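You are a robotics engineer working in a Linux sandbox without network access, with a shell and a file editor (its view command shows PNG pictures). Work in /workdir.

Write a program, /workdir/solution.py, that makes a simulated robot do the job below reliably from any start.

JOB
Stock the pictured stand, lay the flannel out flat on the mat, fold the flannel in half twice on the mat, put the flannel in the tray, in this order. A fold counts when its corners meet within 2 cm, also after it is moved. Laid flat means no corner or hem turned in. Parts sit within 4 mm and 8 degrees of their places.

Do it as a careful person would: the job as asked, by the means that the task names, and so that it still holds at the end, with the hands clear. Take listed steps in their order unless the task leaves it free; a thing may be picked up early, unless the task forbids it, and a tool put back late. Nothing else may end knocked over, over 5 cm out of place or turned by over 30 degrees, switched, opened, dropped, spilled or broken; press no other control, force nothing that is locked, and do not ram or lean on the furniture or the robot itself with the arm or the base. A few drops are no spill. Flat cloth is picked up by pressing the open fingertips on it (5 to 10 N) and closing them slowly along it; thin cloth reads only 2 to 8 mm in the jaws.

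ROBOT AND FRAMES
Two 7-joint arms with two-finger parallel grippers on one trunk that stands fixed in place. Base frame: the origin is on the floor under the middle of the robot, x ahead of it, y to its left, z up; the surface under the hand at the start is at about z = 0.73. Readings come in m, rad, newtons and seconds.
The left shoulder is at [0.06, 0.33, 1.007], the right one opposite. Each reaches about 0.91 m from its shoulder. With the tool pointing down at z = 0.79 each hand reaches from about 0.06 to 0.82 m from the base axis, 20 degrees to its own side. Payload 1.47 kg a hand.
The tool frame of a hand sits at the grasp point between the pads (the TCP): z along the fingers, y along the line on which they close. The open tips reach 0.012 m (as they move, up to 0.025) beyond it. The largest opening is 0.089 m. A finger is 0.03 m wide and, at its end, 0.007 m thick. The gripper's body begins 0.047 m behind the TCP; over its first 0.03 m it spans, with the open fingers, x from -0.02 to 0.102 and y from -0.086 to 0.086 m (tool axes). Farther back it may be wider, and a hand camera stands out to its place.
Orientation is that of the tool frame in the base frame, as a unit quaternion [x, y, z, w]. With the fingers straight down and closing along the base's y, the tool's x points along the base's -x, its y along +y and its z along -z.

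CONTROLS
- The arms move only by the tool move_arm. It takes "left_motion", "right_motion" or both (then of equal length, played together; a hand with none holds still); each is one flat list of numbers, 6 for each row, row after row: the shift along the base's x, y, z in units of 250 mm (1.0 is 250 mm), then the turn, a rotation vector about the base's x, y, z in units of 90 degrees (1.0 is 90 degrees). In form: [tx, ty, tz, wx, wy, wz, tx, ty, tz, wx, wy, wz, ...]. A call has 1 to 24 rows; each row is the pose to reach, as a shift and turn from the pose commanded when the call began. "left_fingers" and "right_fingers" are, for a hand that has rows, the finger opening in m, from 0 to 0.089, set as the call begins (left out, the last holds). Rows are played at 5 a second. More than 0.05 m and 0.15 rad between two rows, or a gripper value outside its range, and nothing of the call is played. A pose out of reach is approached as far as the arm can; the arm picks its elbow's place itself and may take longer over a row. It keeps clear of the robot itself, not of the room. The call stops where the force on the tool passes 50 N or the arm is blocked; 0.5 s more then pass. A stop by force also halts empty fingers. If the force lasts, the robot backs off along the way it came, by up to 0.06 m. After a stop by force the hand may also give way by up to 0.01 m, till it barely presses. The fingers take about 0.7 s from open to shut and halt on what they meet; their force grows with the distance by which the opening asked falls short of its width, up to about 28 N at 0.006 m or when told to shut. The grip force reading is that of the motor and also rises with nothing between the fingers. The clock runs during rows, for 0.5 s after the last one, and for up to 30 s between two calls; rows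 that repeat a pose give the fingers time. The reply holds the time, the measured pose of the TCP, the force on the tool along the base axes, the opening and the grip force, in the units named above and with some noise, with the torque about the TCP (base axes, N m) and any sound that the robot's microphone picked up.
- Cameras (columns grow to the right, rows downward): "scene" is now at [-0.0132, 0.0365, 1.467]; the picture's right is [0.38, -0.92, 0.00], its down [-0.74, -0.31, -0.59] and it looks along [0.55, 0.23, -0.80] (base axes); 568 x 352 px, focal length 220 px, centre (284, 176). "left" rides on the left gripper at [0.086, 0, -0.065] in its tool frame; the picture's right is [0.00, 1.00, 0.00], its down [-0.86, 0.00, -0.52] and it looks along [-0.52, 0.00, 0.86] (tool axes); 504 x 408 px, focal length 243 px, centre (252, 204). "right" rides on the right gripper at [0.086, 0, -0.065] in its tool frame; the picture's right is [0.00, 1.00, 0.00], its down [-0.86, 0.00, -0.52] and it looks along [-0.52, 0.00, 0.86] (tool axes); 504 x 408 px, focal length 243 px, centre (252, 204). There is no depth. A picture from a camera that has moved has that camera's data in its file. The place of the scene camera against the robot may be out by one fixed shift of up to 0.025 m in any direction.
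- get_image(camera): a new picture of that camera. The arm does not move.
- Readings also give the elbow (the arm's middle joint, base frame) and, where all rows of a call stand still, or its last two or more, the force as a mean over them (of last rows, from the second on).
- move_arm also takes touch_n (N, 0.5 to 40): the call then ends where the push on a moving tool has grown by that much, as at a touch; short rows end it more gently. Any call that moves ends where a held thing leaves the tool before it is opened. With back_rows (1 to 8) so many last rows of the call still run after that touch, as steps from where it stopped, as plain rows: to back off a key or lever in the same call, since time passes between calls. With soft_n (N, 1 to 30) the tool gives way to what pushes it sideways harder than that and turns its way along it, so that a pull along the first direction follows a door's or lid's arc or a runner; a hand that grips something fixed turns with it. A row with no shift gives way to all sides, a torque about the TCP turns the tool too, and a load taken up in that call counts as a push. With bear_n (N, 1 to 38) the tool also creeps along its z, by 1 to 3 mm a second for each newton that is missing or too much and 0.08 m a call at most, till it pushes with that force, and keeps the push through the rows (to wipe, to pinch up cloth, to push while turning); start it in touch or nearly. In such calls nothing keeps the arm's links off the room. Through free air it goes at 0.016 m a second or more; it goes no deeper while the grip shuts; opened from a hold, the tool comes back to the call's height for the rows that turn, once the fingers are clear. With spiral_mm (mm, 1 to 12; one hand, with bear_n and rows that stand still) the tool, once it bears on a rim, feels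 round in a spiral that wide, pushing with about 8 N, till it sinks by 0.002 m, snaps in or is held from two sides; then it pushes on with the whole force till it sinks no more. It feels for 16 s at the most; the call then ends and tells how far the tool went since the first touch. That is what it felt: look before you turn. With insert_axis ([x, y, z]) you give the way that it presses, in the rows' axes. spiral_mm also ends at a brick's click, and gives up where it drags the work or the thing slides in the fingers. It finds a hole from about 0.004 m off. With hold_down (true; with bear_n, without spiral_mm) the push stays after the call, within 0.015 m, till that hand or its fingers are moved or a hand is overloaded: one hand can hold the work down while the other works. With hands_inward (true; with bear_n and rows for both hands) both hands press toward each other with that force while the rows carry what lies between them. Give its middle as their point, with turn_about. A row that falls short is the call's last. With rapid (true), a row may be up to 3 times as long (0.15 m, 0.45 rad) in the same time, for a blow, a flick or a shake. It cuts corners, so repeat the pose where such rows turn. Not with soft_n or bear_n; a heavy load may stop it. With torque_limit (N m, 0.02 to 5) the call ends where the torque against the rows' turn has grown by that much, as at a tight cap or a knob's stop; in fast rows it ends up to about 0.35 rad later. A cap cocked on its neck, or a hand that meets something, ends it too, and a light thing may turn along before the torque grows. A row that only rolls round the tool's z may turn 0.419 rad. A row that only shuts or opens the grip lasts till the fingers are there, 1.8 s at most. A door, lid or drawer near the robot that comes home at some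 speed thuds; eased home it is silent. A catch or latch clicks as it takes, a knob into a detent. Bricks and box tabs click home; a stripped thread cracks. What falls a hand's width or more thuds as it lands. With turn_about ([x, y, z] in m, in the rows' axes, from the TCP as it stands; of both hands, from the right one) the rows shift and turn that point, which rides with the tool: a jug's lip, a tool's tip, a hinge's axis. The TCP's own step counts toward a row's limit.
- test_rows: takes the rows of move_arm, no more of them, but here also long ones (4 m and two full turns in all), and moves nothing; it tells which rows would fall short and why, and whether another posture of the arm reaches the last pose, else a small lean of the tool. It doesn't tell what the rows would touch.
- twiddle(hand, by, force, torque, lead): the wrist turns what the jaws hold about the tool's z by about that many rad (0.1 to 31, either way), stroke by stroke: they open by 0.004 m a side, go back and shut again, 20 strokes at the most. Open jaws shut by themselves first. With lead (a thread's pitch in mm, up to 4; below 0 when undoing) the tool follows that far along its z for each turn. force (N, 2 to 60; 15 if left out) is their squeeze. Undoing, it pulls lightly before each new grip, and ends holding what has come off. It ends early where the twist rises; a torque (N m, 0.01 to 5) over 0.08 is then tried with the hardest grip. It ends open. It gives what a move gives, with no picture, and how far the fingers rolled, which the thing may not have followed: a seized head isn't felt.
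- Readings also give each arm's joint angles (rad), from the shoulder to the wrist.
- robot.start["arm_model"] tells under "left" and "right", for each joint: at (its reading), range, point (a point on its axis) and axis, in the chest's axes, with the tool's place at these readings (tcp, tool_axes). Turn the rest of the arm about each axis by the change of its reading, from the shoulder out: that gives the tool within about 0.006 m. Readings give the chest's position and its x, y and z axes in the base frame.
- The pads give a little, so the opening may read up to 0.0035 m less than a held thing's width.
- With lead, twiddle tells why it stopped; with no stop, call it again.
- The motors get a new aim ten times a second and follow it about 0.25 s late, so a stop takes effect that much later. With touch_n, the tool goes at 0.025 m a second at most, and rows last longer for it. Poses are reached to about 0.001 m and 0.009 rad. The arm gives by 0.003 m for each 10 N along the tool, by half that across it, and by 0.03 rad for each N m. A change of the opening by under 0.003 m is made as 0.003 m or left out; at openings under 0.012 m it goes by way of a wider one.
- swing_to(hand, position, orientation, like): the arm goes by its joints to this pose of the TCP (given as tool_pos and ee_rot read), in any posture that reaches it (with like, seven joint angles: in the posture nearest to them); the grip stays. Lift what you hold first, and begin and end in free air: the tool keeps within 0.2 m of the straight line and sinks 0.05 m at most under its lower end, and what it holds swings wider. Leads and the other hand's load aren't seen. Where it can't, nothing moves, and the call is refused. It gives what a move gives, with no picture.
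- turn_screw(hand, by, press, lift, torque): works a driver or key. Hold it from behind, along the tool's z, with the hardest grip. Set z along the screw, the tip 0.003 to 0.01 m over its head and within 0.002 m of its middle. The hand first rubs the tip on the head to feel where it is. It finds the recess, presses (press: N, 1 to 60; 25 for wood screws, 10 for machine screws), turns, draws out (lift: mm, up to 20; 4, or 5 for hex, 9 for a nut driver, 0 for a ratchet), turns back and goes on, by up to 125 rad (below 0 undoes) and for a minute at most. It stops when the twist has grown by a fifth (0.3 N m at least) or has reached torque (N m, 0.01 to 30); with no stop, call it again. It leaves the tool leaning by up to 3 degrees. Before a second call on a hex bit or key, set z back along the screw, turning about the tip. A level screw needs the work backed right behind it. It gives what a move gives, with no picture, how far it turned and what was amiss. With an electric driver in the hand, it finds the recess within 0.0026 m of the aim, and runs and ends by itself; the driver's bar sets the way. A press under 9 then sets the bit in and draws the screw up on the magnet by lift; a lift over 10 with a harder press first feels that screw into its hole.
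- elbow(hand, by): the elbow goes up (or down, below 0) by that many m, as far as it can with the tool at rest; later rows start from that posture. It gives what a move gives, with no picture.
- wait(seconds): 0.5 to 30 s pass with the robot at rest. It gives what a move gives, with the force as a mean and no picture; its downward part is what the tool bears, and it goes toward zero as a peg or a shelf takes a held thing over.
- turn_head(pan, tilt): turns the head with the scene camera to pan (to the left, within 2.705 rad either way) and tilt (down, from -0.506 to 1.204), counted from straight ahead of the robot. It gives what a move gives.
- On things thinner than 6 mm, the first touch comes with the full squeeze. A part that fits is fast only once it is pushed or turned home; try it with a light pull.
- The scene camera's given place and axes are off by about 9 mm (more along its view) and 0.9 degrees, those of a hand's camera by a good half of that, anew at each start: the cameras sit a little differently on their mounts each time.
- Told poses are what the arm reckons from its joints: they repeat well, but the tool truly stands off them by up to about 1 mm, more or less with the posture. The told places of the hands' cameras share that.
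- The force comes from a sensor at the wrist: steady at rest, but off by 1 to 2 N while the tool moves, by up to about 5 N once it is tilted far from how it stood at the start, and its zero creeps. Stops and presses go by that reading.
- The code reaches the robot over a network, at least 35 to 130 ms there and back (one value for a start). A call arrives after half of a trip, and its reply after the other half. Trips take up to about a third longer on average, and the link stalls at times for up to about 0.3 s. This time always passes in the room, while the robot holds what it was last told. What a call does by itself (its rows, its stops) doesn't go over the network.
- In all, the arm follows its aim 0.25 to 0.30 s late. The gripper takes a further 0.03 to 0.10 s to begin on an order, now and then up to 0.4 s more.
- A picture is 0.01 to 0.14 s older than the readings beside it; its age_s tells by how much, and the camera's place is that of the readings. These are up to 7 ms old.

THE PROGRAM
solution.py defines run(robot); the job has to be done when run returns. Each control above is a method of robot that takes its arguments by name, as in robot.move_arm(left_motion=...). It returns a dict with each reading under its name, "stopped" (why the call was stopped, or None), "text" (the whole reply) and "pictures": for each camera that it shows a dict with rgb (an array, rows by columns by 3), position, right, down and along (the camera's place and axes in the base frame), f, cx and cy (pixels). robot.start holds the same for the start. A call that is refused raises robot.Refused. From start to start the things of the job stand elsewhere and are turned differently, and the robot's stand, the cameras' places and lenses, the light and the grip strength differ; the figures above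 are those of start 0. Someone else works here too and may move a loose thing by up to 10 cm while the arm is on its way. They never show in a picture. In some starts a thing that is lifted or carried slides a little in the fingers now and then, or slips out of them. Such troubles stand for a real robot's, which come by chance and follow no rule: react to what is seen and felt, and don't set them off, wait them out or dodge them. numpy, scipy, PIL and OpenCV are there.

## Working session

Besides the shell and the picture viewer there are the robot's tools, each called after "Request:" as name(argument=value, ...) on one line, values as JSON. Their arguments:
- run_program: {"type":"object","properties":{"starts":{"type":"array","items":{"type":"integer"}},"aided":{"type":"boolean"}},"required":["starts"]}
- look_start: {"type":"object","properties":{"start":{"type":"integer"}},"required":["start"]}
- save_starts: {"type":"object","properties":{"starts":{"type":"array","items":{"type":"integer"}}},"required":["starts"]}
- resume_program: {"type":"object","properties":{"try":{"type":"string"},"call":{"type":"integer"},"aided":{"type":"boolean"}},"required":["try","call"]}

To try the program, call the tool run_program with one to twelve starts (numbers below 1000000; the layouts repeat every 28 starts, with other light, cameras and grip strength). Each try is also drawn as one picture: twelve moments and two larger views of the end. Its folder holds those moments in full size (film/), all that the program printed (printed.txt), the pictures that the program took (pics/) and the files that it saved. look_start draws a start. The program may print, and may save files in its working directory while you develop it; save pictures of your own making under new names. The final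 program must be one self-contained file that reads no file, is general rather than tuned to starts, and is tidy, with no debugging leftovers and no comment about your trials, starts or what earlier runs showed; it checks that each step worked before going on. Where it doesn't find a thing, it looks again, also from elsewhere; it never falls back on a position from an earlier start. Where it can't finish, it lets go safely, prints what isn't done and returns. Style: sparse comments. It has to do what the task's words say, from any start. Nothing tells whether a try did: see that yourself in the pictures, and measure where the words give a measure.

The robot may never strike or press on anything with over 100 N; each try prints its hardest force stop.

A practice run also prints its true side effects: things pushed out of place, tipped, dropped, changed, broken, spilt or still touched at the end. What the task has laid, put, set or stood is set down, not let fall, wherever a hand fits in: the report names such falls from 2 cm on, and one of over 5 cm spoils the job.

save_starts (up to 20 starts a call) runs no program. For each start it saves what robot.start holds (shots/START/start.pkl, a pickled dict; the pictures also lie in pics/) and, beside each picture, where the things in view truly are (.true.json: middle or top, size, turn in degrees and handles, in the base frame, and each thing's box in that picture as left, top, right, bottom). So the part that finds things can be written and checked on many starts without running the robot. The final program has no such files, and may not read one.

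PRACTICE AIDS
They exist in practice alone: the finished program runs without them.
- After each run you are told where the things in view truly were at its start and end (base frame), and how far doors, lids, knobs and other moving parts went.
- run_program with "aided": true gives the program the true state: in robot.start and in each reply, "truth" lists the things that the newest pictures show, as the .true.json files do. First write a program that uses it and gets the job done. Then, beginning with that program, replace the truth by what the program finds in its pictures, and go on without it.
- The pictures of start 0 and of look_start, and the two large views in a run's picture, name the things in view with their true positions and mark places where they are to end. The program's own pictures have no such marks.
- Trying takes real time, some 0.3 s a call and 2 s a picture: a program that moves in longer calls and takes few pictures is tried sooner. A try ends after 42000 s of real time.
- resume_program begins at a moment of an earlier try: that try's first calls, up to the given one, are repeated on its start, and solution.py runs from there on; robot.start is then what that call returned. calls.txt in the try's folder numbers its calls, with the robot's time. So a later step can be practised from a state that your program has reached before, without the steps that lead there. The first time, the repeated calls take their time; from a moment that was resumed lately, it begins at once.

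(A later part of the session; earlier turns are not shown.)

```bash
cd /workdir; ls; wc -l src/*.py dev/*.py; ls runs | tail -5
```

```text
dev
pics
runs
shots
solution.py
src
start0
view
   278 src/10_core.py
   127 src/20_view.py
   329 src/25_shape.py
   122 src/28_bench.py
   413 src/30_stand.py
   121 src/40_outline.py
   121 src/45_room.py
   487 src/50_cloth.py
    22 src/90_main.py
    83 dev/base0.py
    20 dev/corners.py
    66 dev/devtools.py
    30 dev/eval_parts.py
    23 dev/exp_c1.py
    28 dev/exp_c2.py
    48 dev/exp_cloth.py
    34 dev/exp_l1.py
    65 dev/exp_l2.py
    57 dev/exp_l3.py
    12 dev/exp_l4.py
    16 dev/exp_s2.py
    11 dev/exp_stock.py
    18 dev/exp_survey.py
    28 dev/lab.py
    37 dev/lab_a.py
    10 dev/lab_b.py
    28 dev/lab_c.py
    49 dev/lib.py
    16 dev/mont.py
    21 dev/ortho.py
     9 dev/plan_pic.py
     6 dev/pm.py
    16 dev/rooms.py
     2 dev/sub.py
    22 dev/t_cloth.py
    26 dev/t_plan.py
    10 dev/t_stand.py
    14 dev/tops.py
    46 dev/tune.py
    12 dev/zoom.py
  2883 total
019_start7
020_start7
021_start7
022_start7
023_start7
```

```bash
cd /workdir; cat src/50_cloth.py
```

```text
# ---------------------------------------------------------------- handling the flannel

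# How far the inner finger lands from the hem or crease, the opening, how far the hand drifts inward as it closes
# (so that the outer finger sweeps an edge up), the tilt that sets both fingertips down, the push, and the cloth's height.
Bite = namedtuple("Bite", "depth gap drift tilt press top")
HEM = Bite(0.034, 0.044, 0.016, 0.02, 6, 0.002)
SHEET = Bite(0.018, 0.036, 0, 0, 6, 0.002)
STRIP = Bite(0.02, 0.04, 0, 0, 8, 0.004)
PACKET = Bite(0.036, 0.048, 0.018, 0.04, 7, 0.007)
OVERLAP = 0.012
LEANS = sorted(grid(np.linspace(-0.7, 0.7, 15), np.linspace(-0.4, 0.4, 9)), key=lambda lean: lean ** 2 @ [1, 3])
Stop = namedtuple("Stop", "place height yaw")


class Pinch(namedtuple("Pinch", "hand mark offset yaw inward bite cost")):
    """A pinch beside a mark, which is a point of the flannel's outline."""

    @staticmethod
    def across(hand, mark, along, inward, bite, flip):
        offset = inward * (bite.depth - bite.gap / 2) + along * OVERLAP
        yaw = wrap(angle_of(along) + flip, azimuth(hand, mark + offset) - PI)
        return Pinch(hand, mark, offset, yaw, inward, bite, 0.3 * (flip != 0))

    @property
    def held(self):
        return self.mark + self.offset + self.inward * self.bite.drift

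    def with_bite(self, **changes):
        return self._replace(bite=self.bite._replace(**changes))

    def pose(self, z):
        return Pose.by_point(vec(self.mark + self.offset, z), self.yaw, self.inward * self.bite.tilt)


def abreast(middle, facing, span):
    """The places of the two hands side by side."""
    return {hand: middle + side * span / 2 * left_of(heading(facing)) for hand, side in zip(HANDS, (1, -1))}


def trailing(length, floor=0.0):
    """How far short of their last place, and how high, the hands pass as they lay down cloth that hangs by length.
    They sink more slowly than they advance, so that the lower hem is dragged out straight and not turned under."""
    return [(length + 0.08, length + 0.04), (length + 0.08, length + 0.017), (length - 0.005, length - 0.028),
            (0.03, floor + 0.03), (0.012, floor + 0.016), (0, floor + 0.008)]


class Hands:
    """Pinches, carries and lets go of cloth."""

    def __init__(self, bench):
        self.bench, self.rig = bench, bench.rig
        self.holding, self.missed = {}, []

    # ---- planning

    def lack(self, hand, pose, gap):
        """By how much reach and room fall short at a pose, in m."""
        elbow_room = norm((pose.point([0, 0, -0.25]) - SHOULDER[hand])[:2]) - 0.225
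        slacks = [reach_slack(hand, pose) - 0.012, elbow_room, 0.05 * (wrist_slack(hand, pose) - 0.15),
                  self.bench.hand_room(pose, gap, 0, floor=TABLE - 0.005)]
        return -sum(min(0, slack) for slack in slacks)

    def strain(self, pinch):
        """How awkward a pinch is; one like a pinch that has missed counts as more so."""
        lack = self.lack(pinch.hand, pinch.pose(self.bench.support(pinch.held) + 0.005), pinch.bite.gap)
        misses = sum(norm(pinch.held - other.held) < 0.03 and abs(wrap(pinch.yaw - other.yaw, 0, PI)) < 0.3 for other in self.missed)
        return pinch.cost + 0.6 * misses + (np.inf if lack > 0.008 else 100 * lack)

    def posture(self, hand, stop, way):
        """The most upright pose for a stop, leaning along the way rather than aside, with its cost."""
        best = (np.inf, None)
        for ahead, aside in LEANS:
            cost = ahead ** 2 + 3 * aside ** 2
            if cost > best[0]:
                break
            height = TABLE + stop.height + 0.017 * (abs(ahead) + abs(aside))
            pose = Pose.by_point(vec(stop.place, height), stop.yaw, ahead * way + aside * left_of(way))
            best = min(best, (cost + 200 * self.lack(hand, pose, 0.028), pose), key=lambda option: option[0])
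        crossed = max(0, -stop.place[1] * np.sign(SHOULDER[hand][1]) - 0.3)
        return best[0] + 8 * crossed, best[1]

    def routes(self, stops, way):
        """The hands' poses for their stops, and how awkward they are at the worst."""
        postures = {hand: [self.posture(hand, stop, way) for stop in stops[hand]] for hand in stops}
        routes = {hand: [pose for _, pose in postures[hand]] for hand in stops}
        crowding = max(max(0, 0.012 - apart(a, b)) for a, b in zip(*routes.values())) if len(routes) > 1 else 0
        return routes, sum(max(cost for cost, _ in postures[hand]) for hand in stops) + 1000 * crowding

    def best_pair(self, options, stops_of, way, limit):
        """The easiest pair of pinches, of each hand's options, with which the stops can be reached; with its cost."""
        rated = [[(self.strain(pinch), pinch) for pinch in options[hand]] for hand in HANDS]
        best = (limit, None)
        for (first, left), (second, right) in sorted(itertools.product(*rated), key=lambda pair: pair[0][0] + pair[1][0])[:12]:
            if first + second >= best[0]:
                break
            pair = {"left": left, "right": right}
            best = min(best, (first + second + self.routes(stops_of(pair), way)[1], pair), key=lambda option: option[0])
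        return best

    # ---- handling

    def holds(self):
        """Whether each hand that had cloth still has it."""
        kept = {hand: pinch for hand, pinch in self.holding.items() if self.rig.gap(hand) > 0.0007}
        whole, self.holding = len(kept) == len(self.holding), kept
        return whole

    def tips(self, hand):
        return self.rig.pose(hand).point([0, 0, tip_reach(0)])

    def hover(self, pinch):
        arrived = self.bench.travel(pinch.hand, pinch.pose(self.bench.support(pinch.held) + 0.06), fingers=pinch.bite.gap)
        self.missed += [] if arrived else [pinch]
        return arrived

    def press(self, pinches):
        """Sets the open fingertips on the cloth. Returns whether they bear on it."""
        rig, force = self.rig, max(pinch.bite.press for pinch in pinches)
        rig.move({pinch.hand: [pinch.pose(self.bench.support(pinch.held) + pinch.bite.top + 0.003)] for pinch in pinches}, step=0.012, rest=1)
        return self.bear([pinch.hand for pinch in pinches], force)

    def bear(self, hands, force):
        return any(self.rig.stay(hands, 7, bear_n=force) and all(self.rig.force(hand)[2] > 0.4 * force for hand in hands) for _ in range(3))

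    def tilt_down(self, pinch):
        """Tilts a hand that presses on a heap of cloth till its outer finger touches the ground beside it."""
        rig, hand, gap = self.rig, pinch.hand, pinch.bite.gap
        for _ in range(2):
            ends = rig.pose(hand).point(grid([0], (-gap / 2 - 0.003, gap / 2 + 0.003), [tip_reach(gap)]))
            aloft = ends[:, 2].min() - self.bench.support(pinch.held)
            dbg("  aloft", hand, round(aloft * 1000, 1))
            if aloft > 0.001:
                pinch = pinch.with_bite(tilt=pinch.bite.tilt + min(0.15, (aloft + 0.0005) / (gap + 0.006)))
                rig.go(hand, pinch.pose(self.tips(hand)[2]), rest=1)
                self.bear([hand], pinch.bite.press)
            else:
                break

    def close(self, pinches, bearing):
        """Closes the pressed fingers step by step and lifts a little. Returns whether each hand has caught cloth."""
        rig, bite, hands = self.rig, pinches[0].bite, [pinch.hand for pinch in pinches]
        if bearing:
            for opening in np.linspace(bite.gap, 0.012, 5)[1:]:
                rig.move({pinch.hand: [rig.aim[pinch.hand].moved(vec(pinch.inward * bite.drift / 4, 0))] for pinch in pinches},
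                         fingers=opening, bear_n=bite.press)
            rig.stay(hands, 1, fingers=0)
            dbg("  shut", [rig.gap(hand) for hand in hands])
            self.holding.update(zip(hands, pinches))
        rig.move({pinch.hand: [Pose.by_point(self.tips(pinch.hand) + 0.02 * UP, pinch.yaw)] for pinch in pinches}, step=0.008, rest=1)
        dbg("pinch", bearing, hands, [rig.gap(hand) for hand in hands])
        self.holds()
        self.missed += [pinch for pinch in pinches if pinch.hand not in self.holding]
        return all(hand in self.holding for hand in hands)

    def take_tip(self, pinch):
        """Goes over a tip of the flannel, follows it if it has shifted and pinches it. Returns whether the hand holds it."""
        for _ in range(4):
            if self.strain(pinch) == np.inf or not self.hover(pinch):
                break
            into = unit(pinch.held - pinch.mark)
            near = Outline(self.rig.look(pinch.hand), pinch.mark, 0.24, self.bench.support(pinch.held) - TABLE + pinch.bite.top)
            tip = near.tip_near(pinch.mark, into)
            dbg("near", pinch.hand, None if tip is None else (tip - pinch.mark) * 1000, corner_truth(pinch.mark if tip is None else tip))
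            if tip is not None and self.strain(pinch._replace(mark=tip)) < np.inf:
                pinch = pinch._replace(mark=tip)
            if near.covers(pinch.mark + pinch.offset):
                bearing = self.press([pinch])
                if bearing and pinch.bite.drift and not near.covers(pinch.mark + pinch.offset - pinch.inward * pinch.bite.gap / 2):
                    self.tilt_down(pinch)
                if self.close([pinch], bearing):
                    return True
                pinch = pinch._replace(offset=pinch.offset + 0.007 * into)
            elif near.found:
                pinch = pinch._replace(mark=near.outermost(pinch.mark, -into))
            else:
                break
        self.missed.append(pinch)
        return False

    def take_both(self, pair, outline):
        """Pinches with both hands at once, if the flannel still lies as outlined. Returns whether both hold it."""
        self.bench.park("left")
        if not (self.hover(pair["right"]) and self.hover(pair["left"]) and outline.unmoved([self.rig.look(hand) for hand in HANDS])):
            return False
        for wider in (0, 0.008, 0.02):
            pinches = [pinch.with_bite(gap=pinch.bite.gap + wider) for hand, pinch in pair.items() if hand not in self.holding]
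            if wider:
                self.rig.stay([pinch.hand for pinch in pinches], 3, fingers=pinches[0].bite.gap)
            if self.close(pinches, self.press(pinches)):
                break
        return len(self.holding) == 2

    def carry(self, stops, way, step, rest=0, **options):
        """Takes the held cloth through stops. Returns whether all went well."""
        done = self.rig.move(self.routes(stops, way)[0], step=step, rest=rest, **options)
        if not done and self.rig.bumped():
            self.bench.bumps += 1
        return self.holds() and (done or "touch_n" in options)

    def release(self, way, sweep=0.0):
        """Opens the hands and lifts them; with a sweep, the rear fingers first stroke the pinched hem flat."""
        rig, hands = self.rig, sorted(self.holding)
        ends = {hand: Stop(self.tips(hand)[:2], self.tips(hand)[2] - TABLE, rig.aim[hand].yaw) for hand in hands}
        rig.stay(hands, 2, fingers=0.028)
        self.holding = {}
        strokes = [([(0.005, 0), (sweep, -0.002)], 0.006)] * (sweep > 0) + [([(sweep + 0.004, 0.012), (sweep + 0.012, 0.05)], 0.014)]
        for path, step in strokes:
            self.carry({hand: [Stop(end.place + way * ahead, end.height + up, end.yaw) for ahead, up in path]
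                        for hand, end in ends.items()}, way, step, rest=1)

    def let_go(self):
        """Takes whatever cloth the hands still hold back to where they pinched it, and lets go of it there."""
        self.holds()
        for hand in set(HANDS) - set(self.holding):
            if self.holding:
                self.rig.go(hand, self.rig.aim[hand].moved(0.03 * UP), fingers=0.03)
                self.bench.park(hand)
        if self.holding:
            pinches, stops = dict(self.holding), {}
            way = -unit(sum(pinch.inward for pinch in pinches.values()))
            for hand, pinch in pinches.items():
                tips, floor = self.tips(hand), self.bench.support(pinch.held) - TABLE
                short = min(0.12, norm(tips - vec(pinch.held, TABLE + 0.02)))
                stops[hand] = [Stop(pinch.held - short * way, min(tips[2] - TABLE, short + 0.02), pinch.yaw),
                               Stop(pinch.held, floor + pinch.bite.top + 0.008, pinch.yaw)]
            self.carry(stops, way, 0.025, rest=1)
            self.holding = pinches
            self.release(way, 0.03)


class Folder(Hands):
    """Spreads the flannel, folds it twice and lays it in the tray."""
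    HANDY = vec(0.41, 0.16)

    def __init__(self, bench):
        super().__init__(bench)
        self.place, self.tried, self.laid_hem = bench[MAT].p[:2], [], []
        self.passes, self.layered = 0, False

    def look(self, height=0.42, top=HEM.top):
        """The whole outline from above; where it is cut off or missing, the hand looks again from elsewhere."""
        bench, place = self.bench, self.place
        hand = "left" if place[1] > 0.03 else "right"
        bench.park(other_hand(hand))
        for attempt, shift in enumerate([(0, 0), (0, 0), (0.05, -0.15), (-0.1, 0.15), (0.1, 0.1), (-0.1, -0.1)]):
            view = bench.view_of(hand, place, height + 0.02 * attempt, -PI / 2, 0.12)
            outline = Outline(view, place, 0.9, bench.support(place) - TABLE + top)
            if outline.whole and (norm(outline.middle - place) < 0.07 or attempt > 1):
                self.place = outline.middle
                dbg("outline %.3f uneven %.1f" % (outline.area / SIDE ** 2, 1000 * outline.unevenness()), outline.size, cloth_truth())
                return outline
            place, height = outline.middle if outline.found else bench[MAT].p[:2] + shift, 0.42
        raise Trouble("the flannel was not found")

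    def spot(self, length, width):
        """The middle and the yaw of a rectangle on the mat that is clear of other things and handy."""
        bench, options, half = self.bench, [], vec(length, width) / 2
        rim = np.array([vec(place * half, 0.008) for place in grid(*[np.linspace(-1, 1, 11)] * 2) if np.abs(place).max() > 0.99])
        leeway = MAT.size[:2] / 2 - half
        for x, y, yaw in grid(np.linspace(-leeway[0], leeway[0], 17), np.linspace(-leeway[1], leeway[1], 23), (-0.1, -0.05, 0, 0.05, 0.1)):
            middle = bench[MAT].p + [x, y, 0]
            points = turned(yaw).apply(rim) + middle
            rooms = vec(bench[MAT].inset(points).min() + 0.006, -bench[TRAY].inset(points).max() - 0.02, 0.003 - bench[BOARD].inset(points).max(),
                        bench[STAND].distance(points).min(), bench[LEAFLET].distance(points).min() - 0.04)
            options.append((np.exp(-rooms / 0.012).sum() + 2 * np.abs(middle[:2] - self.HANDY).sum() + 0.5 * abs(yaw), middle[:2], yaw))
        return min(options, key=lambda option: option[0])[1:]

    # ---- laying it out flat

    @staticmethod
    def pinches(hand, tip, side):
        """Ways of pinching a tip: a flat one across the hem that leaves it on that side, a rolled one across its point."""
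        rolled = 1 - rises(tip.angle, 0.9, 1.3)
        for twist, flip in grid((0, 0.4, -0.4, 0.8, 1.2), (0, PI)):
            along = heading(angle_of(tip.ways[side]) + side * (rolled * tip.angle / 2 + twist))
            flat = Pinch.across(hand, tip.p, along, side * left_of(along), HEM, flip)
            share = max(rolled, rises(twist, 0.2, 0.8))
            offset = (1 - share) * flat.offset + share * 0.022 * unit(tip.ways[1] + tip.ways[-1])
            yield flat._replace(offset=offset, cost=0.1 * (flip != 0) + 1.2 * abs(twist)).with_bite(drift=HEM.drift * (share < 0.5))

    @staticmethod
    def laying(pair, spot, span):
        """The stops that trail the hanging flannel onto the mat, from its far side toward the robot."""
        (middle, facing), length = spot, SIDE - HEM.depth
        turn = wrap(facing + PI / 2 - angle_of(pair["left"].mark - pair["right"].mark))
        path = [(length - 0.07, length + 0.04)] + trailing(length)
        return {hand: [Stop(abreast(middle + (short + SIDE / 2 - length) * heading(facing), facing, span)[hand], up,
                            wrap(facing + PI / 2, pinch.yaw + turn, PI)) for short, up in path] for hand, pinch in pair.items()}

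    def lifting(self, pair, spot, span):
        """The stops that lift the held hem from where the hands are and turn it across the spot."""
        tips, stops = {hand: self.tips(hand)[:2] for hand in HANDS}, {hand: [] for hand in HANDS}
        across, middle = tips["left"] - tips["right"], (tips["left"] + tips["right"]) / 2
        top = {hand: laying[0] for hand, laying in self.laying(pair, spot, span).items()}
        goal, turn = (top["left"].place + top["right"].place) / 2, wrap(spot[1] + PI / 2 - angle_of(across))
        for share, rise in ((0, 0.2), (0.15, 0.45), (0.4, 0.7), (0.7, 0.9), (1, 1)):
            places = abreast(middle + share * (goal - middle), spot[1] - (1 - share) * turn, span + (1 - rise) * (norm(across) - span))
            for hand in HANDS:
                stops[hand].append(Stop(places[hand], top[hand].height * rise, pair[hand].yaw + share * (top[hand].yaw - pair[hand].yaw)))
        return stops

    def choose(self, outline, spot):
        """The best pinches at the two ends of a hem, in the order in which to make them."""
        def stops_of(pair):
            return {hand: stops[2::4] for hand, stops in self.laying(pair, spot, SIDE - 2 * OVERLAP).items()}

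        def history(a, b):
            """A hem that was tried counts as worse; the one just laid is known not to be doubled."""
            clean = all(any(norm(tip.p - corner) < 0.02 for corner in self.laid_hem) for tip in (a, b))
            return 0.6 * sum(norm(a.p - c) + norm(b.p - d) < 0.09 for c, d in self.tried) - clean * rises(outline.area / SIDE ** 2, 0.8, 0.88)

        hems = sorted(((cost + history(a, b), a, b) for cost, a, b in outline.hems()), key=lambda hem: hem[0])
        best = (hems[0][0] + 4 if hems else 0, None, None)
        for (cost, a, b), (first, second) in itertools.product(hems, (HANDS, HANDS[::-1])):
            turn = abs(wrap(spot[1] + PI / 2 - angle_of(a.p - b.p if first == "left" else b.p - a.p)))
            cost += 0.3 * turn
            if cost < best[0] and turn < 1.9:
                options = {first: list(self.pinches(first, a, 1)), second: list(self.pinches(second, b, -1))}
                strain, pair = self.best_pair(options, stops_of, heading(spot[1]), best[0] - cost)
                if pair:
                    best = (cost + strain, [pair[first], pair[second]][::1 if a.angle < b.angle else -1], (a.p, b.p))
        dbg("choose %.2f" % best[0], best[1] and [(p.hand, p.mark, round(p.yaw, 2), p.bite.drift > 0, corner_truth(p.mark)) for p in best[1]])
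        self.tried += [best[2]] if best[1] else []
        return best[1]

    def take_hem(self, first, second):
        """Pinches one tip, draws it aside if the other hand needs the room, and pinches the other."""
        self.bench.park(second.hand)
        if not self.take_tip(first):
            return False
        away = unit(first.mark - second.mark)
        for shift in np.arange(0, 0.13, 0.02):
            stop = Stop(self.holding[first.hand].held + away * shift, 0.02 + 0.012 * (shift > 0), first.yaw)
            pose = self.posture(first.hand, stop, away)[1]
            if min(apart(pose, second.pose(TABLE + up)) for up in (0, 0.06)) > 0.025:
                break
        if shift > 0 and not self.carry({first.hand: [stop]}, away, 0.02, rest=1):
            return False
        return self.take_tip(second) and len(self.holding) == 2

    def lay(self, pair, spot):
        """Lifts the held hem, draws it taut and lays the flannel on the spot."""
        way, widest = heading(spot[1]), SIDE - 2 * OVERLAP + 0.008
        span = min(norm(self.tips("left") - self.tips("right")), widest - 0.015)
        while span < 0.25 and self.routes(self.lifting(pair, spot, span), way)[1] > 2:
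            span += 0.02
        if not self.carry(self.lifting(pair, spot, span), way, 0.035, rest=2):
            return
        if not self.carry({hand: stops[:1] for hand, stops in self.laying(pair, spot, widest).items()}, way, 0.003, touch_n=4):
            return
        dbg("stretched", span, norm(self.tips("left") - self.tips("right")), self.rig.gap("left"), self.rig.gap("right"))
        laying = self.laying(pair, spot, norm(self.tips("left") - self.tips("right")) - 0.005)
        if not self.carry({hand: stops[:3] for hand, stops in laying.items()}, way, 0.025, rest=3):
            return
        dbg_look(self, "hang")
        if self.carry({hand: stops[3:] for hand, stops in laying.items()}, way, 0.022, rest=2):
            self.release(-way, HEM.depth + 0.016)
            self.place, self.laid_hem = spot[0], list(abreast(spot[0] - way * SIDE / 2, spot[1], SIDE).values())

    def shake_out(self, outline, spot):
        """Lifts the flannel by a light pinch of its top layer, so that folds fall open, and lays it on the spot."""
        places = outline.inside[::max(1, len(outline.inside) // 40)]
        places = places[cKDTree(outline.points).query(places)[0] > 0.018]
        options = [Pinch(hand, place, np.zeros(2), wrap(yaw, azimuth(hand, place) - PI), left_of(heading(yaw)), STRIP, 5 * norm(place - outline.middle))
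                   for place, hand, yaw in itertools.product(places, HANDS, (-PI / 2, PI))]
        pinch = min(options, key=self.strain, default=None)
        if pinch is None or self.strain(pinch) == np.inf:
            raise Trouble("the flannel lies where no hand can pinch it")
        self.bench.park(other_hand(pinch.hand))
        for force in (2, 3, 4.5, 7):
            if self.hover(pinch) and self.close([pinch.with_bite(press=force)], self.press([pinch.with_bite(press=force)])):
                way, end = vec(-1, 0), spot[0] - [0.1, 0]
                stops = [Stop(pinch.held, 0.12, pinch.yaw)] + [Stop(end - way * short, up, pinch.yaw) for short, up in ((0.1, 0.42), (0.22, 0.38), (0.2, 0.28), (0.06, 0.1), (0, 0.015))]
                if self.carry({pinch.hand: stops}, way, 0.03, rest=1):
                    self.release(way)
                self.place = spot[0]
                return

    def spread(self, outline):
        spot = self.spot(SIDE, SIDE)
        dbg("spot", spot[0] - self.bench[MAT].p[:2], spot[1])
        self.passes += 1
        doubled = (self.layered or self.passes % 5 == 0) and outline.area < 0.62 * SIDE ** 2
        pinches = None if doubled else self.choose(outline, spot)
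        self.layered, self.laid_hem = False, []
        if pinches is None:
            self.shake_out(outline, spot)
        elif self.take_hem(*pinches):
            self.lay({pinch.hand: pinch for pinch in pinches}, spot)

    def is_flat(self, outline):
        return outline.unevenness() < 0.011 + 0.0006 * min(self.passes, 8) and self.bench[MAT].inset(outline.corners).min() > -0.012

    # ---- folding and stowing

    def moving(self, pair, middle, way):
        """The stops that lift the flannel by a crease till it hangs, and trail it down along a way about a middle."""
        bite, (left, right) = pair["left"].bite, (pair[hand].held for hand in HANDS)
        turn, length = wrap(angle_of(way) + PI / 2 - angle_of(left - right), 0, PI), SIDE / 2 - bite.depth
        end, floor = middle + way * (length - SIDE / 4), self.bench.support(middle) - TABLE + bite.top / 2
        path = [((left + right) / 2, length + 0.04, 0)] + [(end - way * short, up, turn) for short, up in trailing(length, floor)]
        return {hand: [Stop(abreast(place, angle_of(left - right) - PI / 2 + twist, 0.99 * norm(left - right))[hand], up, pinch.yaw + twist)
                       for place, up, twist in path] for hand, pinch in pair.items()}

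    def take_up(self, outline, marks, bite, middle, ways):
        """Lifts the flannel by the line between two marks and brings it to where it starts to trail. Returns the way to lay it."""
        along = unit(marks["right"] - marks["left"])
        options = {hand: [Pinch.across(hand, marks[hand], side * along, left_of(along), bite, flip) for flip in (0, PI)]
                   for hand, side in zip(HANDS, (1, -1))}
        plans = [self.best_pair(options, lambda pair: self.moving(pair, middle, way), way, 12) + (way,) for way in ways]
        cost, pair, way = min(plans, key=lambda plan: plan[0])
        dbg("plan", [round(plan[0], 2) for plan in plans], middle, way, pair and [(p.mark, round(p.yaw, 2)) for p in pair.values()])
        if pair and self.take_both(pair, outline):
            self.place, self.layered = middle, True
            if self.carry({hand: stops[:2] for hand, stops in self.moving(pair, middle, way).items()}, way, 0.022, rest=1):
                dbg_look(self, "high")
                return way
        return None

    def lay_down(self, middle, way):
        stops = self.moving(self.holding, middle, way)
        if (self.carry({hand: stops[hand][1:3] for hand in HANDS}, way, 0.02, rest=2)
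                and self.carry({hand: stops[hand][3:] for hand in HANDS}, way, 0.018, rest=1)):
            dbg_look(self, "down")
            self.release(way)
            self.place = middle

    def fold(self, outline, marks, bite, spot, ways):
        """Folds the flannel along the line between two marks: its halves hang together and are laid down as one."""
        way = self.take_up(outline, {hand: outline.nearest(marks[hand], marks[other_hand(hand)]) for hand in HANDS}, bite, spot, ways)
        if way is not None:
            self.lay_down(spot, way)

    def first_fold(self, outline):
        (near_left, near_right, far_right, far_left), (spot, yaw) = outline.corners, self.spot(SIDE, SIDE / 2)
        marks = {"left": (far_left + far_right) / 2, "right": (near_left + near_right) / 2}
        self.fold(outline, marks, SHEET, spot, [heading(yaw + turn) for turn in (-PI / 2, PI / 2)])

    def second_fold(self, outline):
        (near_left, near_right, far_right, far_left), (spot, yaw) = outline.box, self.spot(SIDE / 2, SIDE / 2)
        marks = {"left": (near_left + far_left) / 2, "right": (near_right + far_right) / 2}
        self.fold(outline, marks, STRIP, spot, [-heading(yaw)])

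    def stow(self, outline):
        """Carries the packet by its second crease and draws it into the tray over the far rim."""
        tray = Clearer(self.bench).find_tray()
        if self.take_up(outline, dict(zip(HANDS, outline.box)), PACKET, tray.p[:2], [-heading(tray_heading(tray))]) is None:
            return
        seen = find_level(TRAY, [self.rig.look(hand) for hand in HANDS], tray.p, np.arange(0, PI / 2, 0.04))
        dbg("tray from above", seen.score, against_truth(seen))
        if seen.score > 0.3 and 0.008 < norm(seen.p - tray.p) < 0.13:
            tray = self.bench.note(seen)
        self.lay_down(tray.p[:2], -heading(tray_heading(tray)))

    def is_stowed(self, outline):
        tray = fit(self.bench[TRAY], [outline.view], (8, 6, 4, 3, 2), LEVEL)
        dbg("tray at last", tray.score, against_truth(tray), tray.inset(outline.points).min())
        return outline.is_rectangle(SIDE / 2, SIDE / 2) and tray.score > 0.3 and tray.inset(outline.points).min() > 0.003

    def run(self):
        """Does one step at a time and looks; a flannel that has come undone is laid out afresh."""
        steps = [(self.spread, self.is_flat, 0.42, HEM.top, "lay the flannel out flat"),
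                 (self.first_fold, lambda outline: outline.is_rectangle(SIDE / 2, SIDE), 0.35, STRIP.top, "fold the flannel once"),
                 (self.second_fold, lambda outline: outline.is_rectangle(SIDE / 2, SIDE / 2), 0.28, PACKET.top, "fold the flannel again"),
                 (self.stow, self.is_stowed, 0.3, PACKET.top, "put the flannel in the tray")]
        self.bench.lowest = TABLE + 0.13
        Clearer(self.bench).run()
        done, stalls, outline = 0, 0, self.look()
        for _ in range(MOST_STEPS):
            step, _, height, top, name = steps[done]
            step(outline)
            self.let_go()
            outline = self.look(height, top)
            if steps[done][1](outline):
                done, stalls = done + 1, 0
            elif done and stalls < 2 and (steps[done - 1][1](outline) or done == 1 and outline.unevenness() < 0.016):
                stalls += 1
            else:
                done = 0
            dbg("STEP", name, "->", done, "t=%.0f" % self.rig.now["t"])
            if done == len(steps):
                return
        raise Trouble("it could not " + steps[done][4])


MOST_STEPS = 30
```

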